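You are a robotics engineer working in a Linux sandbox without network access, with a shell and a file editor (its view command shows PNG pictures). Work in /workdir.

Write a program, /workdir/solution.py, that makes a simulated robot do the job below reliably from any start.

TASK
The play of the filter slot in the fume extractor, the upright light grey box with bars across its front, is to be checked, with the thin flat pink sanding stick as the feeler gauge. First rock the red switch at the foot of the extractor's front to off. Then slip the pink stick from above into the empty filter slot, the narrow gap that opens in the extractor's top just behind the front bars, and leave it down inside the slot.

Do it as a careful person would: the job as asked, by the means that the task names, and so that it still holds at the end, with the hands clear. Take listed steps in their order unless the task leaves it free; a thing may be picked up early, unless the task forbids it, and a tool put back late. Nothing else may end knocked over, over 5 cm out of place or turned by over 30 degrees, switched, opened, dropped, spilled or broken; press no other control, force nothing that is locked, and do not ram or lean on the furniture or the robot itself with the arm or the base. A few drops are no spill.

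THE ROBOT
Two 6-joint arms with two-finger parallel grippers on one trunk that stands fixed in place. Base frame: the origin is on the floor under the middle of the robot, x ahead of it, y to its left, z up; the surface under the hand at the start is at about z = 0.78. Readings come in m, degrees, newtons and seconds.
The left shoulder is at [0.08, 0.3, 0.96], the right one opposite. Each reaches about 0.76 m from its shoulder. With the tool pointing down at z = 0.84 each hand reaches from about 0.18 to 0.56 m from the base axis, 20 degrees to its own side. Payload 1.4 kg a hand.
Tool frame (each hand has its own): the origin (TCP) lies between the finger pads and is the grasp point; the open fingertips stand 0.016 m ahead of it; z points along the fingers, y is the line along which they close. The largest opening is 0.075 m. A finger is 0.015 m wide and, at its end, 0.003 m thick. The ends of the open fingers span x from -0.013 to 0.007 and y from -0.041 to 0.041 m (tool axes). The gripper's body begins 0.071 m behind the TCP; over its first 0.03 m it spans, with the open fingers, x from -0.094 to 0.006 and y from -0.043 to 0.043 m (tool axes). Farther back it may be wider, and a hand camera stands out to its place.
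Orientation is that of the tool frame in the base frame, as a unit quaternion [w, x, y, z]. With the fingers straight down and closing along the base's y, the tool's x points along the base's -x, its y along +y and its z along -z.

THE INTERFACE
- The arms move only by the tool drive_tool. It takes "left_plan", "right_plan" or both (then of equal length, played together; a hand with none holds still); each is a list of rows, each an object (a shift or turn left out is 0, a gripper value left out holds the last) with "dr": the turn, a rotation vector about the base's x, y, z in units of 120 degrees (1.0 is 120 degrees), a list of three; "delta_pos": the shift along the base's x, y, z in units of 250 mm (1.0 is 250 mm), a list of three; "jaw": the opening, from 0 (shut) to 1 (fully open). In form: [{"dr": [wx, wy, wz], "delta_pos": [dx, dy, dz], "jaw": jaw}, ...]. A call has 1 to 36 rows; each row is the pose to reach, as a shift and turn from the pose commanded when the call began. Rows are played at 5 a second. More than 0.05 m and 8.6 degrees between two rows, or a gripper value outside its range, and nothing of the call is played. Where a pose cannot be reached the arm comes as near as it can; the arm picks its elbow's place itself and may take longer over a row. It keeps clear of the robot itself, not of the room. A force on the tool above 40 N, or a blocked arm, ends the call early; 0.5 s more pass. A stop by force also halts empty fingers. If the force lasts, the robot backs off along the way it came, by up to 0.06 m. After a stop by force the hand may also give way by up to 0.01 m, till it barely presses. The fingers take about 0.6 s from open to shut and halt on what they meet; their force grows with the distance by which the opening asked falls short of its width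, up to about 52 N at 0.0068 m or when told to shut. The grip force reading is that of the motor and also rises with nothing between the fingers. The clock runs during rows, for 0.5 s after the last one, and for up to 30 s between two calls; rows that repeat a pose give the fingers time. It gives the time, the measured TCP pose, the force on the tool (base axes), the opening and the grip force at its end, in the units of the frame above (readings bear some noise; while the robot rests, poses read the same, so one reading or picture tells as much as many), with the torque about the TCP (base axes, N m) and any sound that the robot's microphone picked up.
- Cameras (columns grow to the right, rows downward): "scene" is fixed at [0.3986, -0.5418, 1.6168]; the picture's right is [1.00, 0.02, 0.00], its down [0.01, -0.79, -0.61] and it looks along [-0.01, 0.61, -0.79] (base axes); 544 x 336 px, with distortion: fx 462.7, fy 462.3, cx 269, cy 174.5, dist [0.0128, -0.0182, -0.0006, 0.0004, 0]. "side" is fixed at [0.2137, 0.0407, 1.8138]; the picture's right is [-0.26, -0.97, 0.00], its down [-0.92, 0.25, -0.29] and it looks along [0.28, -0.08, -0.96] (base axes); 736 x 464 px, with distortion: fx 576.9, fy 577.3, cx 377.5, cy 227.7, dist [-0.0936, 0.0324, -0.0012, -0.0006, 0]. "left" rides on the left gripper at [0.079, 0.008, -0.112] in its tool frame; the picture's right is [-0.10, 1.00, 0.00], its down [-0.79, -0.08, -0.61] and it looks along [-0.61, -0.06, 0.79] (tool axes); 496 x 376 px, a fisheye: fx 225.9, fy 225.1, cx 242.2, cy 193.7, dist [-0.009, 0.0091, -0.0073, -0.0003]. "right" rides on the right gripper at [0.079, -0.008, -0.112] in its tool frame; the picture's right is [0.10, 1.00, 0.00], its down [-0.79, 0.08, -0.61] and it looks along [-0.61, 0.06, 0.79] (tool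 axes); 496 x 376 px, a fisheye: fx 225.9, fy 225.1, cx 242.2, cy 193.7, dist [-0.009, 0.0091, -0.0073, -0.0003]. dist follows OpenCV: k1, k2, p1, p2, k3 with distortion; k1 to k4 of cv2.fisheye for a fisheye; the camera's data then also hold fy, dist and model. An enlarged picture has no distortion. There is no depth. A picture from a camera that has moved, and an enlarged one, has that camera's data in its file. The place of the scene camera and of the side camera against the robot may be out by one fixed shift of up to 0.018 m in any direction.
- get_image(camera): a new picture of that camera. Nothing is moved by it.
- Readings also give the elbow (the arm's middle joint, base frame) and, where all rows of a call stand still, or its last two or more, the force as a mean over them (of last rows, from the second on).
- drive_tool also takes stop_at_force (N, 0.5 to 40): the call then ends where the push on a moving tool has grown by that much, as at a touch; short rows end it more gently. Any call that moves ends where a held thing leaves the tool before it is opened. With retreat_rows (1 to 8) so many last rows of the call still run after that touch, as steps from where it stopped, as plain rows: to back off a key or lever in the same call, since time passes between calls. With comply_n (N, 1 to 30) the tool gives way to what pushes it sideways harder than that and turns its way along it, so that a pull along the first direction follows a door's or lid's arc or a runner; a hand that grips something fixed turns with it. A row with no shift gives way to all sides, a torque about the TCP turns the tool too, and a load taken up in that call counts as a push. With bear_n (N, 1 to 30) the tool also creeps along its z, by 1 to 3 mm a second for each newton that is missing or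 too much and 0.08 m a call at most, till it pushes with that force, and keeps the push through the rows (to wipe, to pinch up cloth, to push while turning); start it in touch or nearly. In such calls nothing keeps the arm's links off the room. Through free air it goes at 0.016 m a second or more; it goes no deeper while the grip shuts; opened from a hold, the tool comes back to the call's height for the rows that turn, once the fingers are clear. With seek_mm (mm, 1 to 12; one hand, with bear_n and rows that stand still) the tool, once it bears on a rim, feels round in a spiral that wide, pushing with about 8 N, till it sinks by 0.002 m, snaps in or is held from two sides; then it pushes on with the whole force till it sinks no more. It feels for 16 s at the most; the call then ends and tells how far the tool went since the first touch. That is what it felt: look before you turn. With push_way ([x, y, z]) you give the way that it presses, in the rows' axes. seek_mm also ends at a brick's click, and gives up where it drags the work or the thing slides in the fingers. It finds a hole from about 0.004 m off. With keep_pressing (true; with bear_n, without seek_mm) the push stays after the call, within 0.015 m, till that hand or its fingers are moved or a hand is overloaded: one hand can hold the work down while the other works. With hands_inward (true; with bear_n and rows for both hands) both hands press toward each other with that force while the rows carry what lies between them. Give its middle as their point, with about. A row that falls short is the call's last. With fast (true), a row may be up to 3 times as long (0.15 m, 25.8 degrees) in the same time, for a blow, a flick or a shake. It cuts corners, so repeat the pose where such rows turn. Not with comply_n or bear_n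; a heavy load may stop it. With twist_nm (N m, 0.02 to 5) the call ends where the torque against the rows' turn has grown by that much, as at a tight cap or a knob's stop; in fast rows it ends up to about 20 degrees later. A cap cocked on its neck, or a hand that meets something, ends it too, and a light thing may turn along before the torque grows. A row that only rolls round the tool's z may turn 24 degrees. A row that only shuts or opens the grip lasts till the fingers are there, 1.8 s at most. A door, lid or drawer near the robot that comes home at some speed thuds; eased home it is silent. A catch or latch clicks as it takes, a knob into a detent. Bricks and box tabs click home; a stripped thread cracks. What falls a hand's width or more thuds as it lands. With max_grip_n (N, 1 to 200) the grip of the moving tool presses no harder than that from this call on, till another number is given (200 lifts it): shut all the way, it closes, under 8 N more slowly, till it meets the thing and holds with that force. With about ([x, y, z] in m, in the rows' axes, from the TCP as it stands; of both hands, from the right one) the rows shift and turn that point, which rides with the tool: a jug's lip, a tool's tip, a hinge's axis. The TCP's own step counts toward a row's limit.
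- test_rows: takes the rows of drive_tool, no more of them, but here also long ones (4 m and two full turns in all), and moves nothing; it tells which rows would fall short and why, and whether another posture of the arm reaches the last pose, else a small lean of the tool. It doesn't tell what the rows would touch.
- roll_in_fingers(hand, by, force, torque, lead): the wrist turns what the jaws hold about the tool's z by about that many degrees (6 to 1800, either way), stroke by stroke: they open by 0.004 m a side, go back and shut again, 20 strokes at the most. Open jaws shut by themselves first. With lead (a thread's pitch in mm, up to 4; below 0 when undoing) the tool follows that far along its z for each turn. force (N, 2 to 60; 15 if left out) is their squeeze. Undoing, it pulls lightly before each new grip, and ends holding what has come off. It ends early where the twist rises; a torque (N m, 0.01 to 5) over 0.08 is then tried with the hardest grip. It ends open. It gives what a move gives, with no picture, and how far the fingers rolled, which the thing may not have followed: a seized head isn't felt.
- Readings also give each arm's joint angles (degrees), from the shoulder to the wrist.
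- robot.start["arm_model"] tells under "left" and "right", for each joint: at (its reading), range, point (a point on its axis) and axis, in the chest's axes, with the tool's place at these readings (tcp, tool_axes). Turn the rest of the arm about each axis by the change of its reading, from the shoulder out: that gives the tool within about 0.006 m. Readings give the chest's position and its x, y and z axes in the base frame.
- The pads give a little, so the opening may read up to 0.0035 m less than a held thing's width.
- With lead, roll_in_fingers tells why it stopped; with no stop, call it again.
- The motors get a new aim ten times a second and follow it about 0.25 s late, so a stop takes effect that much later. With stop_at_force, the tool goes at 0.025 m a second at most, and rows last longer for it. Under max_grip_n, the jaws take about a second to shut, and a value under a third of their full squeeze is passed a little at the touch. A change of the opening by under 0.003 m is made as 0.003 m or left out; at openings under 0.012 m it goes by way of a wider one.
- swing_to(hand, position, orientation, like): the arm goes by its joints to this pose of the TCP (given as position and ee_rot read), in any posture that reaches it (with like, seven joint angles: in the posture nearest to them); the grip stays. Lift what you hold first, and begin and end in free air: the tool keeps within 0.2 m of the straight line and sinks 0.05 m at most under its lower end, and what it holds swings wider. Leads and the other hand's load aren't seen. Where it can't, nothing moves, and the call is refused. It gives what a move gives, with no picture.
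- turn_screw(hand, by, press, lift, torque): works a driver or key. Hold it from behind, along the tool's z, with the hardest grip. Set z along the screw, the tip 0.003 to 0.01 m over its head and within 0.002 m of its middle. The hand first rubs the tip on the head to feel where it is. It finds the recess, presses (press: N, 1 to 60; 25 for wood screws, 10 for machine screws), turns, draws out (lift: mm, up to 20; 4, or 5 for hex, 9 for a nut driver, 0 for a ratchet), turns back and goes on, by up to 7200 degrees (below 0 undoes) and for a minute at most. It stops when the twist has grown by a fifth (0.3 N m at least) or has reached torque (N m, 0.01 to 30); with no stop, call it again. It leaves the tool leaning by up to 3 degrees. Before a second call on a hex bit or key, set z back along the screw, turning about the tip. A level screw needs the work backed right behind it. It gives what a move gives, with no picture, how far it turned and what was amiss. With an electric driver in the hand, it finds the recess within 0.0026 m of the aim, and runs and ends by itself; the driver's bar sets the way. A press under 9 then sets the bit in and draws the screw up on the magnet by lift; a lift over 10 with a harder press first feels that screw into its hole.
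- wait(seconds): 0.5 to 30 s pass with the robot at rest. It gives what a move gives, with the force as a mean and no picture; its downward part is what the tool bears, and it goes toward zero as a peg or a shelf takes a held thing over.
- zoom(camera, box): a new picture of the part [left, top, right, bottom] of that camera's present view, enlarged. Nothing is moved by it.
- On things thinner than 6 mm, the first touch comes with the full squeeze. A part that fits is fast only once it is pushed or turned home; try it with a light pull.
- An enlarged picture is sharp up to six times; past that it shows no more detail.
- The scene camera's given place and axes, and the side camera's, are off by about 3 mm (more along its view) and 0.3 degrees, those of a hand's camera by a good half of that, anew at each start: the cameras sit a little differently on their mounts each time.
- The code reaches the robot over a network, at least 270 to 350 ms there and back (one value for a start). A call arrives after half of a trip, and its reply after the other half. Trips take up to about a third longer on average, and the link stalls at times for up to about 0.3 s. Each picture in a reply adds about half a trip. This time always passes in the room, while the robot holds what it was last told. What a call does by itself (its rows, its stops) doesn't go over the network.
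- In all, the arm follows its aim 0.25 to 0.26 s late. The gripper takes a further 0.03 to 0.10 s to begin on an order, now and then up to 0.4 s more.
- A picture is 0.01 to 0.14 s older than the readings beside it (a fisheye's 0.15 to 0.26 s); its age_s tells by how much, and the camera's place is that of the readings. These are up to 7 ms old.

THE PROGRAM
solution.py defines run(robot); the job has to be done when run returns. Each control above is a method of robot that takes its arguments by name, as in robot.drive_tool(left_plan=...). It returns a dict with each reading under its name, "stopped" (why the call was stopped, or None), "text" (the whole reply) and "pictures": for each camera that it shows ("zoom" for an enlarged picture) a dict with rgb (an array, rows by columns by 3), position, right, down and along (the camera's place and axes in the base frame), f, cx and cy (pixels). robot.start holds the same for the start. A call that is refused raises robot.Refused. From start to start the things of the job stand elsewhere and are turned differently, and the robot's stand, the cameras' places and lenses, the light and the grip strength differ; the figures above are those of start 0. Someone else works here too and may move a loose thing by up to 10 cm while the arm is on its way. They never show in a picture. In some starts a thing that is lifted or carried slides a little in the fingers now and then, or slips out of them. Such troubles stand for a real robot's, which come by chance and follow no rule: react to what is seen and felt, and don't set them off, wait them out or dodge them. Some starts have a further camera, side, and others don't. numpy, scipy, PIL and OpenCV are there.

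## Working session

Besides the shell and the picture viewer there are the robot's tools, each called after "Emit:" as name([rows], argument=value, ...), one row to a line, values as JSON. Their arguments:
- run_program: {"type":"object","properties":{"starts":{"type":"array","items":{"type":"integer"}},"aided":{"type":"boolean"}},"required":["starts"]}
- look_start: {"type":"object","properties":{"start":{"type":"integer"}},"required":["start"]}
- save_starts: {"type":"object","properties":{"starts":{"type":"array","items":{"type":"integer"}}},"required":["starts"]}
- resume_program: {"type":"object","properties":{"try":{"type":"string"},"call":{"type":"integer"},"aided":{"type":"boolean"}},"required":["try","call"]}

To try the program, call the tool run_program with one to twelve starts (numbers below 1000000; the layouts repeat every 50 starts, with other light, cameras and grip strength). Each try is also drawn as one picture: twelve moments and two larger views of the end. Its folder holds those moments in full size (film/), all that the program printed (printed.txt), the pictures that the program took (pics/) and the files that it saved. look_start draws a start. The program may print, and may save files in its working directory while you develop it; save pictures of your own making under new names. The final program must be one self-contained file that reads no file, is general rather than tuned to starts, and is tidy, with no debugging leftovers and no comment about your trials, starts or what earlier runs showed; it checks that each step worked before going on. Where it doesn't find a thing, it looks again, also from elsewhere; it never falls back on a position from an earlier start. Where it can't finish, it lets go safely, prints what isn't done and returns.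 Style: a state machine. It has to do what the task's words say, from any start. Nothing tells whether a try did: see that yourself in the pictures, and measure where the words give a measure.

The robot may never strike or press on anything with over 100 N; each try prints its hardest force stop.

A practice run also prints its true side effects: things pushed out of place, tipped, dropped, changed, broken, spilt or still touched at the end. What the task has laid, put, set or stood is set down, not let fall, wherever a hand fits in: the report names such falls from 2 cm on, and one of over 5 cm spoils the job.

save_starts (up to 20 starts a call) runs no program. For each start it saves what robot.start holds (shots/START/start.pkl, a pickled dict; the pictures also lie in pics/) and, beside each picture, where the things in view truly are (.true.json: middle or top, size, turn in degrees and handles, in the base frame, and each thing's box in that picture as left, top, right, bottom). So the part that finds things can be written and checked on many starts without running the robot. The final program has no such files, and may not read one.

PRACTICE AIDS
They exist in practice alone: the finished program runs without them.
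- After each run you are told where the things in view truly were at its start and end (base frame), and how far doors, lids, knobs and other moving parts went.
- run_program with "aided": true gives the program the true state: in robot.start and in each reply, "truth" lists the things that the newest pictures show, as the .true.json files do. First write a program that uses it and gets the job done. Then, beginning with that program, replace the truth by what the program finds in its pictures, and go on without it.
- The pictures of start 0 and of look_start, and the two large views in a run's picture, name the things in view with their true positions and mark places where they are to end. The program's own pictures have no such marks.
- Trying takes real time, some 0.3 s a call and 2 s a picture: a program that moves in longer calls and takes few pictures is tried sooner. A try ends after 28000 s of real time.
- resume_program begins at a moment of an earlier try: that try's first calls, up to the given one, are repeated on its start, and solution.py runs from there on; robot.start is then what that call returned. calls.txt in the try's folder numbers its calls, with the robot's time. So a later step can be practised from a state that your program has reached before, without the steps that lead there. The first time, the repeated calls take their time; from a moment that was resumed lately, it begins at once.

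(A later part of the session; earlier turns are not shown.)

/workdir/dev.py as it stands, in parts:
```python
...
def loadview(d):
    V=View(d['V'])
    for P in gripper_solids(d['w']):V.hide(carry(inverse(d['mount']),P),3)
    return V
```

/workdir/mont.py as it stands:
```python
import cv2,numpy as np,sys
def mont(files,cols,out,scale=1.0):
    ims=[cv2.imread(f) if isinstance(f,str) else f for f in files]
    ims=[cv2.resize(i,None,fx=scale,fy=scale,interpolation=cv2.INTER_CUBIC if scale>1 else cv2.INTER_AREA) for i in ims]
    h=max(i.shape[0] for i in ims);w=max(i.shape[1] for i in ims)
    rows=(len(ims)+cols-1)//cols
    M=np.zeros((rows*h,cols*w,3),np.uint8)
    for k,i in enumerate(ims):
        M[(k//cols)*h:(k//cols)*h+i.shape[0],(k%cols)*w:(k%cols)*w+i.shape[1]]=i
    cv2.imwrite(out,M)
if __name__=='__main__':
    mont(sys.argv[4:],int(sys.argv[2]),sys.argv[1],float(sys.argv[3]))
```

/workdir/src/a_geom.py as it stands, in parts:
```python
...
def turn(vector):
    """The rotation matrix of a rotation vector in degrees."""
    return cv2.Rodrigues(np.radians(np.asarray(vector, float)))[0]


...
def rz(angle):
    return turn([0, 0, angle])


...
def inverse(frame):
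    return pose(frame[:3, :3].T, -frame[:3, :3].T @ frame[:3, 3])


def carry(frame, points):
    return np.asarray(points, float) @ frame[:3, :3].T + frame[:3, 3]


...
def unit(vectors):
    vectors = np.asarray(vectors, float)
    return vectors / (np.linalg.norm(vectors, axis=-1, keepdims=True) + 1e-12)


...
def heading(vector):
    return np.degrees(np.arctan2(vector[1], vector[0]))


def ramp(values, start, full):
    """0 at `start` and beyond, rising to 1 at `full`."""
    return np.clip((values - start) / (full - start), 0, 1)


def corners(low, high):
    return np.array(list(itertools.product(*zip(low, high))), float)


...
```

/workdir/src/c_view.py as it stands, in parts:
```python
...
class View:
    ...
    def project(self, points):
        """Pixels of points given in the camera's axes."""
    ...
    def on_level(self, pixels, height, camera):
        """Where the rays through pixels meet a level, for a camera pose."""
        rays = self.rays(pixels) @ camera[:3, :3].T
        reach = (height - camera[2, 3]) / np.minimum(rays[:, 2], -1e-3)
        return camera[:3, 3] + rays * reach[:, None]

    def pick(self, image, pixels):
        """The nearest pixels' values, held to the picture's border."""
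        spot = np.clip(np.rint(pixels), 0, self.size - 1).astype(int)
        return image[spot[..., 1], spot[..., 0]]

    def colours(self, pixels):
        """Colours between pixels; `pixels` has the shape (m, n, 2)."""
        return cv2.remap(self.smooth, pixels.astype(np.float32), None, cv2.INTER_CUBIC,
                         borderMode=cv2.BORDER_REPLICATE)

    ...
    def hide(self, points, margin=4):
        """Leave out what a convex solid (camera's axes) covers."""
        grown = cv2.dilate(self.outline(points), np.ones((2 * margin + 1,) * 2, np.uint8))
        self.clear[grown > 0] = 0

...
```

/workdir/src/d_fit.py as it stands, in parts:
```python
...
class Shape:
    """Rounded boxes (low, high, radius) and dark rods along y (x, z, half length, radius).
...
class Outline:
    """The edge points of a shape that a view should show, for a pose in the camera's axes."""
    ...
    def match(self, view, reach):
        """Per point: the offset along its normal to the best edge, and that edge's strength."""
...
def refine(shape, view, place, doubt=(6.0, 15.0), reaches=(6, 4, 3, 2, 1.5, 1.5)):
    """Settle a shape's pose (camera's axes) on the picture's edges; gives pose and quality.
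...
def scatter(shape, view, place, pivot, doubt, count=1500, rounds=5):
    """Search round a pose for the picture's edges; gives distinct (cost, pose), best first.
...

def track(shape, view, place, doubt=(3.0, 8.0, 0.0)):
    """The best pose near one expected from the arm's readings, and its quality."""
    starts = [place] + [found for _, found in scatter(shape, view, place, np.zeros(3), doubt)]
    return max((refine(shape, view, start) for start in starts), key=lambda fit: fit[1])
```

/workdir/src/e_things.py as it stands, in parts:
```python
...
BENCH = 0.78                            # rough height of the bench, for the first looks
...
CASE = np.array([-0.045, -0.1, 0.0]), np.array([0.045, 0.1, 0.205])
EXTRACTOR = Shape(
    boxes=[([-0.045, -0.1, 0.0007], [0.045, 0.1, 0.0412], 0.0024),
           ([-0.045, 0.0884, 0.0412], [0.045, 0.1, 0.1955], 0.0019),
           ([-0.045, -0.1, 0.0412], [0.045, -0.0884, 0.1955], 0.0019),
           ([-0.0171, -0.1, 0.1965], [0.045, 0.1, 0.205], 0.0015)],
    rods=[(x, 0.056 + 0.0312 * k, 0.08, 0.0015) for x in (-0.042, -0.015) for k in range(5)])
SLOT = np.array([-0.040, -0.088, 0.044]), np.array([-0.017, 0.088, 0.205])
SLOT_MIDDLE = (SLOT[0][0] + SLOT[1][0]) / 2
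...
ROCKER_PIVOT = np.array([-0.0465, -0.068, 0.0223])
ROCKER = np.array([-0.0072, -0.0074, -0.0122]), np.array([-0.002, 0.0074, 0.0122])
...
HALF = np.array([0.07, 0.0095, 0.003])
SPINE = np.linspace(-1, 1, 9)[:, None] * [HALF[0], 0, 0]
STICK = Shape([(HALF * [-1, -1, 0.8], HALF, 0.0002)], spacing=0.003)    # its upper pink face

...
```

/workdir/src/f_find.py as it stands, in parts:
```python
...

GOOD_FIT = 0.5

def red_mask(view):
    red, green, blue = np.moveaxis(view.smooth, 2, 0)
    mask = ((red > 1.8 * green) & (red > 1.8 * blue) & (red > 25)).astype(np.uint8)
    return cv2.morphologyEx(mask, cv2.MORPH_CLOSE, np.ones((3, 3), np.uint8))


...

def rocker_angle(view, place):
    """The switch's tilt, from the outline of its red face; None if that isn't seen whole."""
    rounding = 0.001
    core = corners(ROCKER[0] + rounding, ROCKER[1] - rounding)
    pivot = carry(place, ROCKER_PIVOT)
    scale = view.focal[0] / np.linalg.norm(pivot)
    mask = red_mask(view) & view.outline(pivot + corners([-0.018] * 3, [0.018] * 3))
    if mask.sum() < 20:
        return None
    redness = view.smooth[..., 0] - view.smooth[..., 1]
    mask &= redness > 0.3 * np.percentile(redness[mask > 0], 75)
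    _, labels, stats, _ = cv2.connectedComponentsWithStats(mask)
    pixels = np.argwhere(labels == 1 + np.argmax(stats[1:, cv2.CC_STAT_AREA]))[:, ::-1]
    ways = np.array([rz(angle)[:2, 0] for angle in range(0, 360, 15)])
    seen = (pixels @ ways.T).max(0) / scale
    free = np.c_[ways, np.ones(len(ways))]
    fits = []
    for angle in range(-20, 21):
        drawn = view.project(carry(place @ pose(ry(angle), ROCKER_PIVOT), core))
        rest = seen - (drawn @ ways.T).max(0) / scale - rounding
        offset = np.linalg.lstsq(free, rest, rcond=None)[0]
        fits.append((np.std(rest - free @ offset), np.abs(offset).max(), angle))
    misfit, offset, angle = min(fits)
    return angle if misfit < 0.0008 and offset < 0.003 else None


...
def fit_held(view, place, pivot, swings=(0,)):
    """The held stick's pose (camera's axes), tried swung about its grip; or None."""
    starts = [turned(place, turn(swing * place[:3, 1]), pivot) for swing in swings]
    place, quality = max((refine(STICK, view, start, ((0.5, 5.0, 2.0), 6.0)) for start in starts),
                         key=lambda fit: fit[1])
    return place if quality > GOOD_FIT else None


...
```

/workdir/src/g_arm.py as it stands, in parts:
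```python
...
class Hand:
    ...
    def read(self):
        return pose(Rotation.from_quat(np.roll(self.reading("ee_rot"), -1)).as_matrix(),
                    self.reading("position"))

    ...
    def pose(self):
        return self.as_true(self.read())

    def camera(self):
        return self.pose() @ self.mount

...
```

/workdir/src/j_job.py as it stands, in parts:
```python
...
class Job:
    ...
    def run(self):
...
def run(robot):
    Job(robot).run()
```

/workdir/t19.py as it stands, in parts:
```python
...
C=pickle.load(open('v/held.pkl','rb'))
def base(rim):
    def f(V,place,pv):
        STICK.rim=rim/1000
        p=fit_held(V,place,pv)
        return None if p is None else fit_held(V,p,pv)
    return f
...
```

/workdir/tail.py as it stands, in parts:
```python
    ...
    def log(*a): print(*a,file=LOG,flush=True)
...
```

View /workdir/v/a.png

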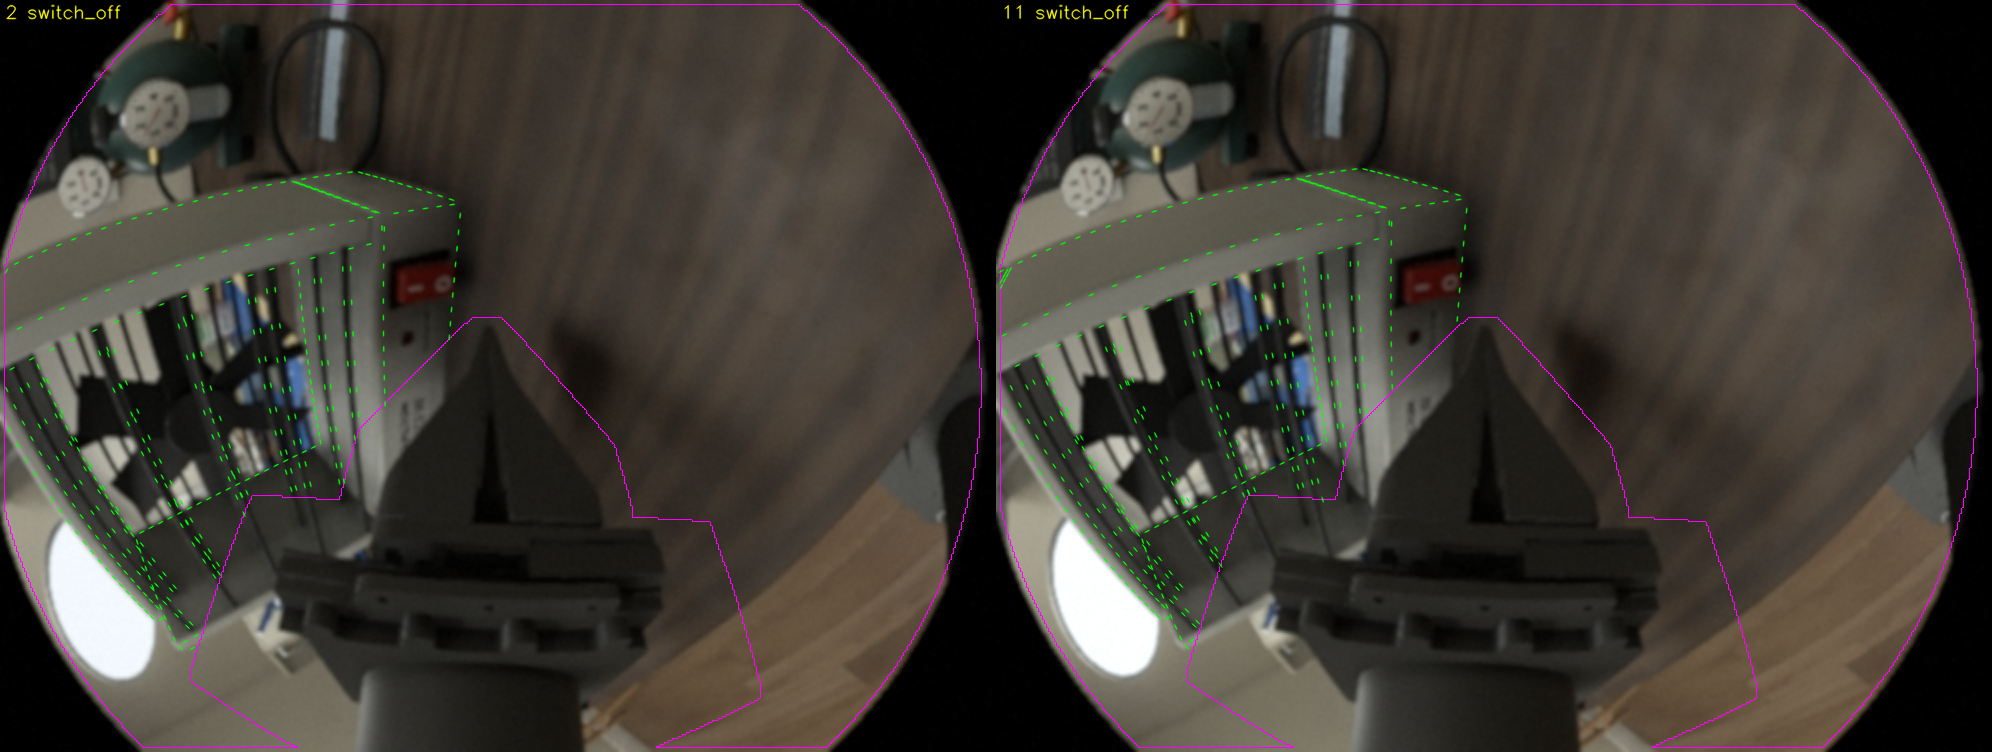

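```bash
cd /workdir && cat > t21.py <<'EOF'
from dev import *
from multiprocessing import Pool
import sys
def metrics(V,p):
    o=Outline(EXTRACTOR,V,p)
    if len(o.weight)<12: return [0]*6
    off,sure=o.match(V,1.5);w=o.weight
    close=np.exp(-(off/.8)**2)
    q=np.sum(w*sure*close)/w.sum()
    s2=np.minimum(1,2*sure);s3=np.minimum(1,3*sure)
    return [q,np.sum(w*s2*close)/w.sum(),np.sum(w*s3*close)/w.sum(),np.sum(w*sure*close)/np.sum(w*(.6*sure+.4)),np.sum(w*sure*close)/(np.sum(w*sure)+1e-9),o.share]
def degrade(d):
    d=dict(d);V=dict(d['V']);r=np.random.default_rng(0)
    im=cv2.GaussianBlur(V['rgb'].astype(np.float32),(0,0),.8)*.75+r.normal(size=V['rgb'].shape)*1.2
    V['rgb']=np.clip(im,0,255).astype(np.uint8);d['V']=V;return d
def one(run):
    D=pickle.load(open(f'{run}/views.pkl','rb'));out=[];r=np.random.default_rng(1)
    for i,d0 in enumerate(D):
        if d0['V']['model']!='fisheye' or d0['TE'] is None or d0['tag'] in('take','close_in'): continue
        for deg in(0,1):
            d=degrade(d0) if deg else d0
            V=loadview(d)
            if d['load'] is not None: V.hide(carry(inverse(d['mount'])@d['load'],corners(-HALF,HALF)),5)
            p0=inverse(d['cam'])@d['TE']
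            p,q=track(EXTRACTOR,V,p0,(3.5,10.,0.))
            if not deg: ref=p
            err=np.linalg.norm(carry(inverse(p)@ref,[0,0,.1])-[0,0,.1])
            out.append((run,i,d['tag'],deg,'true',err,metrics(V,p)))
            if i%2==0:
                s=unit(r.normal(size=3))*r.uniform(.03,.08)
                pw=p0@pose(turn(r.normal(size=3)*[3,3,12]),s)
                p,q=track(EXTRACTOR,V,pw,(3.5,10.,0.))
                err=np.linalg.norm(carry(inverse(p)@ref,corners(*CASE))-corners(*CASE),axis=1).max()
                out.append((run,i,d['tag'],deg,'far',err,metrics(V,p)))
    return out
if __name__=='__main__':
    runs=sorted(glob.glob('runs/016_*')+glob.glob('runs/013_*'))
    with Pool(2) as P: R=sum(P.map(one,runs),[])
    pickle.dump(R,open('v/t21.pkl','wb'))
EOF
time python3 t21.py
cat > t22.py <<'EOF'
import pickle,numpy as np
np.set_printoptions(precision=2,suppress=True,linewidth=170)
R=pickle.load(open('v/t21.pkl','rb'))
for deg in(0,1):
    for tag in('switch_off','seek_stick','bring_to_slot','lower','check'):
        A=np.array([r[6] for r in R if r[2]==tag and r[3]==deg and r[4]=='true' and r[6][5]>.25 and r[5]<.005])
        print(deg,tag,len(A),'min',A.min(0)[:5],'p5',np.percentile(A,5,axis=0)[:5],'med',np.median(A,0)[:5])
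    A=np.array([r[6] for r in R if r[3]==deg and r[4]=='far' and r[6][5]>.25 and r[5]>.015])
    print(deg,'FALSE',len(A),'max',A.max(0)[:5],'p99',np.percentile(A,99,axis=0)[:5],'p90',np.percentile(A,90,axis=0)[:5])
EOF
python3 t22.py
```

```text
0 switch_off 102 min [0.48 0.5  0.51 0.53 0.57] p5 [0.52 0.55 0.55 0.56 0.6 ] med [0.61 0.63 0.63 0.65 0.67]
0 seek_stick 24 min [0.44 0.49 0.49 0.49 0.53] p5 [0.52 0.54 0.55 0.57 0.6 ] med [0.67 0.69 0.69 0.7  0.72]
0 bring_to_slot 50 min [0.52 0.54 0.54 0.56 0.57] p5 [0.54 0.56 0.56 0.57 0.6 ] med [0.6  0.62 0.62 0.63 0.66]
0 lower 99 min [0.53 0.55 0.56 0.57 0.58] p5 [0.56 0.57 0.57 0.58 0.6 ] med [0.62 0.64 0.64 0.65 0.67]
0 check 48 min [0.52 0.54 0.55 0.59 0.66] p5 [0.57 0.59 0.59 0.64 0.69] med [0.65 0.66 0.66 0.68 0.71]
0 FALSE 145 max [0.56 0.58 0.58 0.61 0.67] p99 [0.5  0.51 0.52 0.58 0.66] p90 [0.46 0.48 0.49 0.53 0.59]
1 switch_off 102 min [0.42 0.46 0.47 0.49 0.56] p5 [0.45 0.49 0.5  0.51 0.58] med [0.54 0.57 0.58 0.6  0.64]
1 seek_stick 22 min [0.43 0.47 0.48 0.51 0.58] p5 [0.44 0.47 0.48 0.52 0.59] med [0.55 0.58 0.59 0.61 0.65]
1 bring_to_slot 50 min [0.46 0.5  0.51 0.52 0.56] p5 [0.47 0.51 0.52 0.53 0.57] med [0.54 0.57 0.57 0.59 0.63]
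1 lower 99 min [0.5  0.52 0.53 0.55 0.58] p5 [0.51 0.54 0.54 0.57 0.6 ] med [0.58 0.6  0.6  0.63 0.66]
1 check 48 min [0.43 0.46 0.46 0.54 0.63] p5 [0.46 0.49 0.5  0.55 0.63] med [0.56 0.58 0.58 0.62 0.66]
1 FALSE 133 max [0.57 0.59 0.6  0.66 0.74] p99 [0.43 0.45 0.46 0.55 0.68] p90 [0.37 0.39 0.4  0.45 0.56]
real	3m35.033s
user	6m26.930s
sys	0m14.497s
```

```bash
cd /workdir && sed -i 's/metrics(V,p)))/metrics(V,p),p))/' t21.py && time python3 t21.py
cat > t23.py <<'EOF'
from dev import *
from t21 import degrade
from multiprocessing import Pool
np.set_printoptions(precision=2,suppress=True,linewidth=190)
R=pickle.load(open('v/t21.pkl','rb'))
def metrics(V,p):
    o=Outline(EXTRACTOR,V,p)
    if len(o.weight)<12: return [0]*8
    off,sure=o.match(V,1.5);w=o.weight
    close=np.exp(-(off/.8)**2)
    at=o.pixels+off[:,None]*o.normals;n=o.normals;t=n[:,::-1]*[1,-1]
    g=lambda v:np.linalg.norm(V.colours((at+v)[:,None])-V.colours((at-v)[:,None]),axis=2)[:,0]
    gn,gt=g(n),g(t)
    al=gt/(gn+1e-6)
    s2=np.minimum(1,2*sure)
    out=[np.sum(w*sure*close)/w.sum()]
    for a in(ramp(al,.5,.2),ramp(al,.3,.1)): out.append(np.sum(w*s2*close*a)/w.sum())
    a=ramp(al,.5,.2);m=~o.dark&(w>.5)
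    out.append(np.sum((w*s2*close*a)[m])/(w[m].sum()+1e-9))
    out.append(np.sum((w*s2*np.exp(-(off/1.2)**2)*a)[m])/(w[m].sum()+1e-9))
    # worst direction group
    al_=np.abs(EXTRACTOR.along[o.keep]).argmax(1)
    sc=s2*np.exp(-(off/1.2)**2)*a
    out.append(min((np.sum((w*sc)[m&(al_==k)])+2)/(w[m&(al_==k)].sum()+4) for k in range(3)))
    face=ROCKER_PIVOT+[ROCKER[0][0],0,0]
    px=V.project(carry(p,face+np.array([[0,y,z] for y in(-.004,0,.004) for z in(-.008,-.004,0,.004,.008)])))
    seen=V.pick(V.clear,px)>0
    out+= [seen.mean(),np.mean(V.pick(red_mask(V),px)*seen)]
    return out
def one(run):
    D=pickle.load(open(f'{run}/views.pkl','rb'));out=[]
    for r in R:
        if r[0]!=run or r[6][5]<=.25: continue
        d=degrade(D[r[1]]) if r[3] else D[r[1]];V=loadview(d)
        if d['load'] is not None: V.hide(carry(inverse(d['mount'])@d['load'],corners(-HALF,HALF)),5)
        out.append((*r[:6],metrics(V,r[7]),r[7]))
    return out
if __name__=='__main__':
    with Pool(2) as P: Q=sum(P.map(one,sorted({r[0] for r in R})),[])
    pickle.dump(Q,open('v/t23.pkl','wb'))
    for deg in(0,1):
        for tag in('switch_off','seek_stick','bring_to_slot','lower','check'):
            A=np.array([r[6] for r in Q if r[2]==tag and r[3]==deg and r[4]=='true' and r[5]<.005])
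            print(deg,'%-14s'%tag,'min',A.min(0),'med',np.median(A,0))
        A=np.array([r[6] for r in Q if r[3]==deg and r[4]=='far' and r[5]>.015])
        print(deg,'FALSE max',A.max(0),'p97',np.percentile(A,97,axis=0),'p90',np.percentile(A,90,axis=0))
EOF
time python3 t23.py
```

```text
0 switch_off     min [0.48 0.44 0.37 0.43 0.5  0.45 1.   0.67] med [0.61 0.52 0.47 0.54 0.6  0.54 1.   0.8 ]
0 seek_stick     min [0.44 0.34 0.27 0.41 0.48 0.15 1.   0.  ] med [0.67 0.55 0.48 0.59 0.63 0.52 1.   0.53]
0 bring_to_slot  min [0.52 0.37 0.31 0.35 0.41 0.18 0.   0.  ] med [0.6  0.46 0.4  0.46 0.53 0.35 0.   0.  ]
0 lower          min [0.53 0.42 0.35 0.35 0.4  0.18 0.   0.  ] med [0.62 0.49 0.43 0.51 0.58 0.38 0.   0.  ]
0 check          min [0.52 0.39 0.32 0.47 0.53 0.41 1.   0.6 ] med [0.65 0.52 0.43 0.61 0.65 0.53 1.   0.8 ]
0 FALSE max [0.56 0.42 0.36 0.53 0.6  0.49 1.   1.  ] p97 [0.49 0.39 0.33 0.5  0.57 0.43 1.   0.98] p90 [0.46 0.36 0.31 0.48 0.53 0.37 1.   0.87]
1 switch_off     min [0.42 0.39 0.33 0.38 0.45 0.34 1.   0.47] med [0.54 0.48 0.41 0.48 0.55 0.51 1.   0.73]
1 seek_stick     min [0.43 0.37 0.29 0.45 0.51 0.45 1.   0.2 ] med [0.55 0.47 0.4  0.54 0.59 0.5  1.   0.57]
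1 bring_to_slot  min [0.46 0.34 0.27 0.3  0.36 0.16 0.   0.  ] med [0.54 0.42 0.35 0.41 0.48 0.3  0.   0.  ]
1 lower          min [0.5  0.38 0.32 0.3  0.37 0.16 0.   0.  ] med [0.58 0.47 0.41 0.48 0.55 0.34 0.   0.  ]
1 check          min [0.43 0.33 0.27 0.42 0.47 0.36 1.   0.47] med [0.56 0.46 0.37 0.56 0.61 0.49 1.   0.8 ]
1 FALSE max [0.57 0.46 0.38 0.48 0.53 0.45 1.   1.  ] p97 [0.42 0.32 0.26 0.4  0.48 0.35 1.   0.6 ] p90 [0.37 0.28 0.23 0.37 0.43 0.31 1.   0.21]
real	3m12.794s
user	5m55.719s
sys	0m14.721s

real	0m16.246s
user	0m26.679s
sys	0m1.829s
```

```bash
cd /workdir && python3 - <<'EOF'
import pickle,numpy as np
np.set_printoptions(precision=2,suppress=True,linewidth=170)
Q=pickle.load(open('v/t23.pkl','rb'))
F=sorted([r for r in Q if r[3]==0 and r[4]=='far' and r[5]>.015],key=lambda r:-r[6][0])
for r in F[:26]: print(r[0][5:],r[1],r[2],'err %.0f'%(r[5]*1000),np.array(r[6]))
print()
T=sorted([r for r in Q if r[3]==0 and r[4]=='true'],key=lambda r:r[6][0])
for r in T[:10]: print(r[0][5:],r[1],r[2],np.array(r[6]))
EOF
```

```text
013_start68 36 check err 23 [0.56 0.4  0.33 0.48 0.53 0.4  1.   0.87]
016_start11029 20 bring_to_slot err 41 [0.5  0.42 0.36 0.53 0.58 0.43 0.   0.  ]
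016_start12004 52 check err 18 [0.49 0.38 0.32 0.43 0.52 0.48 1.   0.67]
013_start66 36 check err 31 [0.49 0.4  0.34 0.47 0.54 0.38 1.   0.8 ]
013_start53 36 check err 62 [0.49 0.35 0.27 0.43 0.48 0.23 1.   0.33]
013_start50 20 bring_to_slot err 30 [0.49 0.41 0.36 0.49 0.55 0.44 0.   0.  ]
016_start3002 36 check err 76 [0.49 0.4  0.33 0.48 0.56 0.2  1.   0.93]
013_start51 22 lower err 74 [0.48 0.35 0.31 0.44 0.47 0.14 0.   0.  ]
013_start55 22 lower err 83 [0.48 0.33 0.31 0.4  0.42 0.13 0.   0.  ]
016_start11029 36 check err 43 [0.47 0.38 0.32 0.47 0.53 0.4  1.   0.87]
016_start2018 36 lower err 53 [0.47 0.35 0.29 0.44 0.5  0.19 0.   0.  ]
013_start76 36 check err 28 [0.47 0.36 0.31 0.48 0.54 0.49 1.   0.87]
013_start59 36 check err 86 [0.47 0.39 0.33 0.49 0.55 0.35 1.   0.87]
016_start6016 36 check err 33 [0.47 0.37 0.3  0.53 0.6  0.4  1.   0.8 ]
016_start8026 36 check err 67 [0.46 0.36 0.3  0.49 0.55 0.31 1.   0.93]
016_start7025 20 bring_to_slot err 51 [0.46 0.34 0.28 0.47 0.52 0.34 0.   0.  ]
016_start7025 36 check err 72 [0.46 0.32 0.26 0.42 0.49 0.26 1.   0.87]
016_start12004 36 bring_to_slot err 42 [0.46 0.34 0.29 0.44 0.49 0.28 0.   0.  ]
016_start5009 36 check err 77 [0.46 0.38 0.32 0.51 0.58 0.38 1.   0.87]
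016_start10028 4 switch_off err 57 [0.46 0.31 0.28 0.23 0.26 0.11 0.   0.  ]
013_start70 20 bring_to_slot err 58 [0.45 0.36 0.31 0.49 0.53 0.36 0.   0.  ]
016_start12004 50 check err 42 [0.45 0.37 0.31 0.51 0.59 0.49 1.   1.  ]
013_start53 20 bring_to_slot err 43 [0.45 0.35 0.28 0.45 0.5  0.31 0.   0.  ]
013_start70 36 check err 86 [0.45 0.33 0.28 0.49 0.54 0.27 1.   0.93]
016_start9027 20 bring_to_slot err 51 [0.45 0.36 0.31 0.49 0.54 0.37 0.   0.  ]
016_start11029 4 switch_off err 40 [0.44 0.37 0.32 0.31 0.35 0.09 0.   0.  ]

013_start53 7 seek_stick [0.44 0.34 0.27 0.41 0.48 0.15 1.   0.  ]
016_start2018 8 switch_off [0.48 0.44 0.4  0.47 0.53 0.51 1.   0.67]
016_start2018 2 switch_off [0.48 0.44 0.39 0.47 0.54 0.51 1.   0.67]
016_start2018 5 switch_off [0.49 0.45 0.41 0.49 0.55 0.52 1.   0.67]
016_start2018 11 switch_off [0.5  0.46 0.41 0.49 0.55 0.52 1.   0.67]
016_start2018 14 switch_off [0.5  0.44 0.39 0.46 0.54 0.46 1.   0.93]
016_start6016 7 seek_stick [0.51 0.41 0.34 0.49 0.55 0.46 1.   0.4 ]
016_start2018 13 switch_off [0.52 0.45 0.4  0.43 0.5  0.46 1.   0.67]
016_start2018 45 check [0.52 0.39 0.33 0.47 0.53 0.47 1.   0.73]
013_start75 2 switch_off [0.52 0.46 0.41 0.44 0.52 0.47 1.   0.67]
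```

```bash
cd /workdir && python3 - <<'EOF'
p='src/f_find.py';s=open(p).read()
a=s.index('GOOD_FIT = 0.5');b=s.index('def rocker_angle')
new='''FAIR_FIT, GOOD_FIT = 0.4, 0.5           # shares of a shape's edges that a picture bears out


def red_mask(view):
    red, green, blue = np.moveaxis(view.smooth, 2, 0)
    mask = ((red > 1.8 * green) & (red > 1.8 * blue) & (red > 25)).astype(np.uint8)
    return cv2.morphologyEx(mask, cv2.MORPH_CLOSE, np.ones((3, 3), np.uint8))


def fit_extractor(view, camera, starts):
    """The best upright fit, with enough of it in view, from poses in the camera's axes."""
    fits = [refine(EXTRACTOR, view, start) for start in starts]
    fits = [(place, quality) for place, quality in fits
            if (camera @ place)[2, 2] > np.cos(np.radians(12))
            and Outline(EXTRACTOR, view, place).share > 0.25]
    return max(fits, key=lambda fit: fit[1], default=(None, 0.0))


def track_extractor(view, camera, expected):
    """The extractor's pose (camera's axes) near an expected one, and the fit's quality."""
    place = inverse(camera) @ expected
    found = scatter(EXTRACTOR, view, place, np.zeros(3), (3.5, 10.0, 0.0))
    return fit_extractor(view, camera, [place, *(start for _, start in found)])


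def find_extractor(view, camera):
    """The extractor's pose (camera's axes), tried round each red spot, and the fit's quality."""
    face = ROCKER_PIVOT + [ROCKER[0][0] + 0.002, 0, 0]
    _, _, stats, middles = cv2.connectedComponentsWithStats(red_mask(view) & view.clear)
    spots = []
    for area, middle in zip(stats[1:, cv2.CC_STAT_AREA], middles[1:]):
        spot = view.on_level(middle, BENCH + face[2], camera)[0]
        distance = np.linalg.norm(spot - camera[:3, 3])
        misfit = abs(np.log(area * (distance / view.focal[0]) ** 2 / 3e-4))
        if distance < 0.7 and misfit < 1.2:
            spots.append((misfit, distance, *spot))
    starts = []
    for _, distance, *spot in sorted(spots)[:6]:
        pivot = carry(inverse(camera), spot)
        found = []
        for yaw in heading(spot - camera[:3, 3]) + np.arange(-72, 73, 12):
            guess = inverse(camera) @ pose(rz(yaw), spot - rz(yaw) @ face)
            found += scatter(EXTRACTOR, view, guess, pivot, (4.0, 1.5, 70 * distance), 750)[:2]
        starts += [start for _, start in sorted(found, key=lambda start: start[0])[:8]]
    return fit_extractor(view, camera, starts)


'''
s=s[:a]+new+s[b:]
open(p,'w').write(s)
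p='src/d_fit.py';s=open(p).read()
a=s.index('def track(')
s=s[:a]
open(p,'w').write(s)
EOF
tail -5 src/d_fit.py
cat > t24.py <<'EOF'
from dev import *
from t21 import degrade
from multiprocessing import Pool
def one(run):
    D=pickle.load(open(f'{run}/views.pkl','rb'));out=[]
    TE=[d['TE'] for d in D if d['TE'] is not None][0]
    for i,d in enumerate(D):
        if d['V']['model']!='fisheye' or d['tag'] not in('seek_extractor','seek_stick','close_in','bring_to_slot'): continue
        V=loadview(d)
        if d['load'] is not None: V.hide(carry(inverse(d['mount'])@d['load'],corners(-HALF,HALF)),5)
        p,q=find_extractor(V,d['cam'])
        err=lambda p:-1 if p is None else np.linalg.norm((d['cam']@p)[:3,3]-TE[:3,3])*1000
        row=[q,err(p)]
        # without the true red spot
        px=V.project(carry(inverse(d['cam'])@TE,ROCKER_PIVOT))
        cv2.circle(V.clear,tuple(int(a) for a in px),28,0,-1)
        p,q=find_extractor(V,d['cam']);row+=[q,err(p)]
        if d['tag']=='seek_extractor':
            p,q=find_extractor(loadview(degrade(d)),d['cam']);row+=[q,err(p)]
        else: row+=[0,0]
        out.append((run[5:],i,d['tag'],np.array(row)))
    return out
if __name__=='__main__':
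    runs=sorted(glob.glob('runs/016_*')+glob.glob('runs/013_*'))
    with Pool(2) as P: R=sum(P.map(one,runs),[])
    pickle.dump(R,open('v/t24.pkl','wb'))
    np.set_printoptions(precision=2)
    A=np.array([r[3] for r in R if r[2]=='seek_extractor']);print('first',np.sort(A[:,0]),A[:,1].max(),'\ndegraded',np.sort(A[:,4]),np.sort(A[:,5])[-4:])
    A=np.array([r[3] for r in R]);print(len(A))
    for r in sorted(R,key=lambda r:-r[3][2])[:10]: print(r)
    print('wrong with spot');
    for r in sorted([r for r in R if r[3][1]>35],key=lambda r:-r[3][0])[:8]: print(r)
EOF
time python3 t24.py
```

```text
        if all(np.abs(pixels[k] - pixels[j]).mean() > 1.5 for j in found):
            found.append(k)
    return [(cost[k], shifted(turned(place, turns[k], pivot), shifts[k])) for k in found[:5]]


first [0.52 0.53 0.55 0.55 0.58 0.61 0.61 0.63 0.64 0.65 0.65 0.66 0.66 0.66 0.67 0.67 0.67 0.67 0.68 0.68 0.68 0.69 0.69 0.71 0.71 0.73 0.74] 26.357217798705282 
degraded [0.43 0.45 0.45 0.46 0.48 0.5  0.53 0.53 0.53 0.55 0.56 0.57 0.57 0.57 0.57 0.57 0.59 0.59 0.59 0.59 0.6  0.6  0.6  0.62 0.63 0.66 0.67] [21.81 23.65 24.12 26.28]
264
('016_start1000', 20, 'bring_to_slot', array([  0.52, 432.49,   0.52, 432.49,   0.  ,   0.  ]))
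('013_start53', 18, 'bring_to_slot', array([ 0.64, 31.96,  0.49, 40.27,  0.  ,  0.  ]))
('013_start50', 20, 'bring_to_slot', array([  0.48, 562.75,   0.48, 562.75,   0.  ,   0.  ]))
('016_start12004', 36, 'bring_to_slot', array([  0.44, 412.02,   0.44, 412.02,   0.  ,   0.  ]))
('013_start70', 20, 'bring_to_slot', array([  0.44, 406.01,   0.44, 406.01,   0.  ,   0.  ]))
('013_start50', 14, 'close_in', array([   0.44, 1063.04,    0.44, 1063.04,    0.  ,    0.  ]))
('013_start78', 18, 'bring_to_slot', array([  0.43, 400.85,   0.43, 400.85,   0.  ,   0.  ]))
('016_start10028', 20, 'bring_to_slot', array([  0.43, 481.53,   0.43, 481.53,   0.  ,   0.  ]))
('013_start59', 9, 'close_in', array([  0.74,   0.49,   0.42, 312.48,   0.  ,   0.  ]))
('013_start66', 20, 'bring_to_slot', array([  0.41, 496.71,   0.41, 496.71,   0.  ,   0.  ]))
wrong with spot
('013_start53', 7, 'seek_stick', array([ 0.79, 35.67,  0.  , -1.  ,  0.  ,  0.  ]))
('016_start9027', 7, 'seek_stick', array([ 0.74, 41.57,  0.  , -1.  ,  0.  ,  0.  ]))
('013_start77', 7, 'seek_stick', array([ 0.73, 40.13,  0.  , -1.  ,  0.  ,  0.  ]))
('013_start55', 9, 'close_in', array([ 0.65, 40.67,  0.  , -1.  ,  0.  ,  0.  ]))
('016_start1000', 20, 'bring_to_slot', array([  0.52, 432.49,   0.52, 432.49,   0.  ,   0.  ]))
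('013_start50', 20, 'bring_to_slot', array([  0.48, 562.75,   0.48, 562.75,   0.  ,   0.  ]))
('016_start12004', 36, 'bring_to_slot', array([  0.44, 412.02,   0.44, 412.02,   0.  ,   0.  ]))
('013_start70', 20, 'bring_to_slot', array([  0.44, 406.01,   0.44, 406.01,   0.  ,   0.  ]))
real	2m9.592s
user	4m11.756s
sys	0m2.271s
```

```bash
cd /workdir && cat > t25.py <<'EOF'
from dev import *
from t21 import degrade
from t23 import metrics
np.set_printoptions(precision=2,suppress=True,linewidth=190)
R=pickle.load(open('v/t24.pkl','rb'))
def grey(V,p):
    P=np.array([[-.045,y,z] for y in np.linspace(-.04,.09,14) for z in(.012,.03)]+[[-.045,y,z] for y in(-.094,.094) for z in np.linspace(.05,.185,10)])
    px=V.project(carry(p,P));seen=V.pick(V.clear,px)>0
    c=V.pick(V.smooth,px)[seen]
    if len(c)<6: return np.array([-1,-1])
    m=np.median(c,0);ch=c/c.sum(1,keepdims=True)
    return np.array([np.mean((np.abs(ch-np.median(ch,0)).max(1)<.02)&(np.abs(np.log(c.sum(1)/m.sum()))<.35)),np.ptp(m)/m.mean()])
ims=[]
for r in sorted(R,key=lambda r:-r[3][2])[:14]:
    D=pickle.load(open(f'runs/{r[0]}/views.pkl','rb'));d=D[r[1]];V=loadview(d)
    TE=[d['TE'] for d in D if d['TE'] is not None][0]
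    if d['load'] is not None: V.hide(carry(inverse(d['mount'])@d['load'],corners(-HALF,HALF)),5)
    px=V.project(carry(inverse(d['cam'])@TE,ROCKER_PIVOT));cv2.circle(V.clear,tuple(int(a) for a in px),28,0,-1)
    p,q=find_extractor(V,d['cam'])
    print(r[0],r[1],np.array(metrics(V,p)),grey(V,p),'dist %.2f'%np.linalg.norm(p[:3,3]),(d['cam']@p)[:3,3])
G=[]
for r in R:
    if r[3][0]>.5 and r[3][1]<45 and r[2] in('seek_extractor','seek_stick'):
        D=pickle.load(open(f'runs/{r[0]}/views.pkl','rb'));d=D[r[1]];V=loadview(d)
        p,q=find_extractor(V,d['cam']);G.append([*metrics(V,p),*grey(V,p),np.linalg.norm(p[:3,3])])
G=np.array(G);print('true min',G.min(0),'\nmed',np.median(G,0),'\nmax',G.max(0))
EOF
time python3 t25.py
```

```text
016_start1000 20 [0.51 0.35 0.3  0.5  0.53 0.26 1.   1.  ] [0.62 0.11] dist 0.69 [ 0.96 -0.09  0.78]
013_start53 18 [0.5  0.38 0.32 0.53 0.57 0.28 0.87 0.73] [0.72 0.2 ] dist 0.33 [ 0.59 -0.13  0.79]
013_start50 20 [0.48 0.32 0.28 0.46 0.52 0.24 1.   1.  ] [0.23 0.25] dist 0.81 [ 1.09 -0.07  0.76]
016_start12004 36 [0.44 0.25 0.18 0.31 0.33 0.2  1.   1.  ] [0.04 0.63] dist 0.68 [ 0.93 -0.08  0.78]
013_start70 20 [0.44 0.31 0.23 0.35 0.4  0.28 1.   1.  ] [0.27 0.37] dist 0.66 [ 0.98 -0.01  0.78]
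013_start50 14 [0.43 0.28 0.2  0.41 0.46 0.23 1.   0.07] [0.22 0.24] dist 0.92 [1.11 0.74 0.73]
013_start78 18 [0.43 0.26 0.23 0.37 0.4  0.17 1.   0.6 ] [0.31 0.3 ] dist 0.67 [ 0.93 -0.09  0.79]
016_start10028 20 [0.43 0.33 0.29 0.41 0.48 0.45 1.   0.4 ] [0.42 0.42] dist 0.74 [ 1.   -0.1   0.77]
013_start59 9 [0.41 0.23 0.15 0.31 0.34 0.36 1.   0.87] [0.8  0.14] dist 0.55 [ 0.76 -0.01  0.79]
013_start66 20 [0.4  0.32 0.27 0.38 0.43 0.41 1.   0.  ] [0.35 0.37] dist 0.75 [1.06 0.01 0.76]
016_start6016 18 [0.4  0.22 0.16 0.33 0.34 0.25 1.   0.  ] [0.12 0.18] dist 0.64 [0.95 0.   0.8 ]
016_start3002 18 [0.4  0.32 0.27 0.44 0.51 0.17 0.67 0.27] [0.37 0.14] dist 0.68 [0.87 0.02 0.76]
013_start78 20 [0.38 0.33 0.26 0.38 0.41 0.34 1.   1.  ] [0.35 0.27] dist 0.86 [ 1.13 -0.03  0.75]
016_start3002 0 [0.37 0.2  0.14 0.25 0.29 0.17 1.   1.  ] [0.04 0.26] dist 0.62 [ 0.74 -0.25  0.79]
true min [0.51 0.4  0.32 0.48 0.53 0.45 1.   0.27 0.85 0.01 0.43] 
med [0.67 0.54 0.44 0.59 0.63 0.53 1.   0.73 0.96 0.07 0.53] 
max [0.79 0.67 0.56 0.67 0.71 0.63 1.   0.87 1.   0.21 0.59]
real	1m51.508s
user	1m51.049s
sys	0m0.684s
```

```bash
cd /workdir && python3 - <<'EOF'
p='src/f_find.py';s=open(p).read()
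a=s.index('FAIR_FIT, GOOD_FIT');b=s.index('def rocker_angle')
new='''FAIR_FIT, GOOD_FIT, SURE_FIT = 0.42, 0.5, 0.56      # shares of a shape's edges that are borne out


def red_mask(view):
    red, green, blue = np.moveaxis(view.smooth, 2, 0)
    mask = ((red > 1.8 * green) & (red > 1.8 * blue) & (red > 25)).astype(np.uint8)
    return cv2.morphologyEx(mask, cv2.MORPH_CLOSE, np.ones((3, 3), np.uint8))


def plain_front(view, place):
    """Whether the frame round the extractor's bars has one even colour, for a pose of it."""
    pixels = view.project(carry(place, FRONT_FRAME))
    colours = view.pick(view.smooth, pixels)[view.pick(view.clear, pixels) > 0] + 1
    if len(colours) < 6:
        return False
    light = colours.sum(1)
    hues = colours / light[:, None]
    return np.mean((np.abs(hues - np.median(hues, 0)).max(1) < 0.02)
                   & (np.abs(np.log(light / np.median(light))) < 0.35)) > 0.7


def extractor_fits(view, camera, starts):
    """The upright fits (pose, quality), with enough in view, from poses in the camera's axes."""
    fits = [refine(EXTRACTOR, view, start) for start in starts]
    return [(place, quality) for place, quality in fits
            if (camera @ place)[2, 2] > np.cos(np.radians(12))
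            and Outline(EXTRACTOR, view, place).share > 0.25]


def fits_near(view, camera, expected, doubt, count):
    place = inverse(camera) @ expected
    found = scatter(EXTRACTOR, view, place, np.zeros(3), doubt, count)
    return extractor_fits(view, camera, [place, *(start for _, start in found)])


def fits_at_red_spots(view, camera, expected):
    """The extractor's fits with its switch on each red spot of about the right size."""
    face = ROCKER_PIVOT + [ROCKER[0][0] + 0.002, 0, 0]
    _, _, stats, middles = cv2.connectedComponentsWithStats(red_mask(view) & view.clear)
    spots = []
    for area, middle in zip(stats[1:, cv2.CC_STAT_AREA], middles[1:]):
        spot = view.on_level(middle, BENCH + face[2], camera)[0]
        distance = np.linalg.norm(spot - camera[:3, 3])
        misfit = abs(np.log(area * (distance / view.focal[0]) ** 2 / 3e-4))
        in_range = expected is None or np.linalg.norm(spot - carry(expected, face)) < 0.22
        if in_range and distance < 0.7 and misfit < 1.2:
            spots.append((misfit, distance, *spot))
    starts = []
    for _, distance, *spot in sorted(spots)[:6]:
        pivot = carry(inverse(camera), spot)
        found = []
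        for yaw in heading(spot - camera[:3, 3]) + np.arange(-72, 73, 12):
            guess = inverse(camera) @ pose(rz(yaw), spot - rz(yaw) @ face)
            found += scatter(EXTRACTOR, view, guess, pivot, (4.0, 1.5, 70 * distance), 750)[:2]
        starts += [start for _, start in sorted(found, key=lambda start: start[0])[:8]]
    return [fit for fit in extractor_fits(view, camera, starts) if plain_front(view, fit[0])]


def find_extractor(view, camera, expected, least):
    """The extractor's pose in the camera's axes, or None; a weak fit widens the search."""
    fits = [] if expected is None else fits_near(view, camera, expected, (3.5, 10.0, 0.0), 1500)
    if all(quality < SURE_FIT for _, quality in fits):
        fits += fits_at_red_spots(view, camera, expected)
        if expected is not None:
            fits += fits_near(view, camera, expected, (5.0, 25.0, 0.0), 6000)
    place, quality = max(fits, key=lambda fit: fit[1], default=(None, 0.0))
    return place if quality > least else None


'''
s=s[:a]+new+s[b:]
open(p,'w').write(s)
p='src/e_things.py';s=open(p).read()
s=s.replace('''SLOT = np.array(''','''FRONT_FRAME = np.array([(-0.045, y, z) for y in np.linspace(-0.04, 0.09, 14) for z in (0.012, 0.03)]
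                       + [(-0.045, y, z) for y in (-0.094, 0.094)
                          for z in np.linspace(0.05, 0.185, 10)])
SLOT = np.array(''',1)
s=s.replace('''STICK = Shape([(HALF * [-1, -1, 0.8], HALF, 0.0002)], spacing=0.003)    # its upper pink face''','''STICK = Shape([(HALF * [-1, -1, 0.8], HALF, 0.0002)], spacing=0.003, rim=0.00025)   # its top face''')
open(p,'w').write(s)
EOF
cat > t26.py <<'EOF'
from dev import *
from t21 import degrade
from multiprocessing import Pool
def one(run):
    D=pickle.load(open(f'{run}/views.pkl','rb'));out=[];r=np.random.default_rng(1)
    for i,d0 in enumerate(D):
        if d0['V']['model']!='fisheye' or d0['TE'] is None or d0['tag'] in('take',): continue
        def V_(d):
            V=loadview(d)
            if d['load'] is not None: V.hide(carry(inverse(d['mount'])@d['load'],corners(-HALF,HALF)),5)
            return V
        t=time.process_time()
        ref=find_extractor(V_(d0),d0['cam'],d0['TE'],FAIR_FIT);t=time.process_time()-t
        if ref is None: out.append((run[5:],i,d0['tag'],None));continue
        q=refine(EXTRACTOR,V_(d0),ref)[1]
        err=lambda p:-1 if p is None else np.linalg.norm(carry(inverse(p)@ref,corners(*CASE))-corners(*CASE),axis=1).max()*1000
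        row=[q,err(inverse(d0['cam'])@d0['TE']),t]
        if i%2 or d0['tag']=='bring_to_slot':
            row.append(err(find_extractor(V_(degrade(d0)),d0['cam'],d0['TE'],FAIR_FIT)))
            cam=d0['cam']@pose(turn(unit(r.normal(size=3))*4),unit(r.normal(size=3))*.03)
            row.append(err(find_extractor(V_(d0),cam,d0['TE'],FAIR_FIT)))
        else: row+=[np.nan]*2
        out.append((run[5:],i,d0['tag'],np.array(row)))
    return out
if __name__=='__main__':
    runs=sorted(glob.glob('runs/016_*'))
    with Pool(2) as P: R=sum(P.map(one,runs),[])
    pickle.dump(R,open('v/t26.pkl','wb'))
    np.set_printoptions(precision=2)
    for tag in sorted({r[2] for r in R}):
        A=np.array([r[3] for r in R if r[2]==tag and r[3] is not None]);n=sum(r[2]==tag and r[3] is None for r in R)
        print(tag,len(A),'none',n,'qmin %.2f'%A[:,0].min(),'cpu %.1f'%A[:,2].mean(),'tested',np.isfinite(A[:,3]).sum(),'degraded: lost',(A[:,3]<0).sum(),'wrong',(A[:,3]>12).sum(),'| off 3cm: lost',(A[:,4]<0).sum(),'wrong',(A[:,4]>12).sum())
    for r in R:
        if r[3] is not None and r[3][0]<.5: print(r)
EOF
time python3 t26.py
```

```text
bring_to_slot 26 none 13 qmin 0.53 cpu 0.9 tested 26 degraded: lost 0 wrong 0 | off 3cm: lost 0 wrong 0
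check 24 none 0 qmin 0.52 cpu 0.7 tested 4 degraded: lost 0 wrong 0 | off 3cm: lost 0 wrong 0
close_in 18 none 54 qmin 0.53 cpu 0.3 tested 7 degraded: lost 1 wrong 0 | off 3cm: lost 1 wrong 1
lower 50 none 25 qmin 0.53 cpu 0.7 tested 42 degraded: lost 0 wrong 0 | off 3cm: lost 0 wrong 0
seek_extractor 3 none 0 qmin 0.53 cpu 3.5 tested 2 degraded: lost 0 wrong 0 | off 3cm: lost 0 wrong 0
seek_stick 12 none 0 qmin 0.51 cpu 1.0 tested 11 degraded: lost 1 wrong 0 | off 3cm: lost 0 wrong 0
switch_off 54 none 0 qmin 0.48 cpu 1.1 tested 27 degraded: lost 0 wrong 0 | off 3cm: lost 0 wrong 0
('016_start2018', 2, 'switch_off', array([0.49, 2.37, 4.2 ,  nan,  nan]))
('016_start2018', 5, 'switch_off', array([0.5 , 2.81, 3.46, 0.25, 0.13]))
('016_start2018', 8, 'switch_off', array([0.48, 2.52, 3.35,  nan,  nan]))
('016_start2018', 11, 'switch_off', array([0.5 , 3.41, 3.35, 0.71, 0.19]))
('016_start2018', 14, 'switch_off', array([0.5 , 3.41, 3.57,  nan,  nan]))
real	4m55.463s
user	9m5.131s
sys	0m24.394s
```

```bash
cd /workdir && python3 - <<'EOF'
s=open('t19.py').read()
s=s.replace('''def base(rim):
    def f(V,place,pv):
        STICK.rim=rim/1000
''','''def base(rim,extra=0):
    S=Shape([((HALF+[0,extra/1000,0])*[-1,-1,.8],HALF+[0,extra/1000,0],.0002)],spacing=.003,rim=rim/1000)
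    def f(V,place,pv):
        fit_held.__globals__['STICK']=S
''')
a=s.index('VAR={');b=s.index('def one')
s=s[:a]+"VAR={'0':base(0),'.25':base(.25),'.3+.1':base(.3,.1),'.35+.15':base(.35,.15),'.4+.15':base(.4,.15),'.45+.2':base(.45,.2)}\n"+s[b:]
open('t19.py','w').write(s)
EOF
python3 t19.py
```

```text
front 31
  0            centre -0.8±1.9 foot -3.8±1.7 tipz 1.7±2.5 max 10.1 0
  .25          centre -2.4±1.7 foot -2.7±1.6 tipz -2.1±2.2 max 8.6 0
  .3+.1        centre -1.2±1.7 foot -0.9±1.6 tipz -1.3±2.2 max 6.7 0
  .35+.15      centre -0.7±1.7 foot 0.0±1.6 tipz -1.2±2.3 max 5.8 0
  .4+.15       centre -0.9±1.7 foot 0.2±1.6 tipz -1.9±2.3 max 5.5 0
  .45+.2       centre -0.4±1.6 foot 1.2±1.6 tipz -1.8±2.3 max 4.6 0
top 56
  0            centre 2.5±1.8 foot 0.9±1.9 tipz 3.8±2.5 max 6.9 0
  .25          centre -1.3±1.8 foot -2.1±1.8 tipz -0.7±2.5 max 7.0 0
  .3+.1        centre -0.5±1.8 foot -1.2±1.8 tipz -0.0±2.4 max 6.4 0
  .35+.15      centre -0.5±1.8 foot -1.1±1.8 tipz -0.1±2.3 max 5.6 0
  .4+.15       centre -1.3±1.8 foot -1.9±1.9 tipz -0.8±2.3 max 6.4 0
  .45+.2       centre -1.3±1.8 foot -2.1±2.0 tipz -0.6±2.3 max 6.5 0
in 108
  0            centre 0.4±2.1 foot -2.0±2.1 tipz 3.2±3.3 max 5.3 0
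  .25          centre -2.0±1.4 foot -2.4±1.8 tipz -1.0±2.6 max 7.6 0
  .3+.1        centre -1.0±1.3 foot -1.0±1.9 tipz -0.2±2.5 max 7.6 0
  .35+.15      centre -0.7±1.3 foot -0.4±2.0 tipz -0.2±2.5 max 8.3 0
  .4+.15       centre -1.2±1.3 foot -0.6±2.2 tipz -0.9±2.5 max 8.7 0
  .45+.2       centre -0.8±1.3 foot -0.0±2.5 tipz -0.8±2.5 max 9.7 0
```

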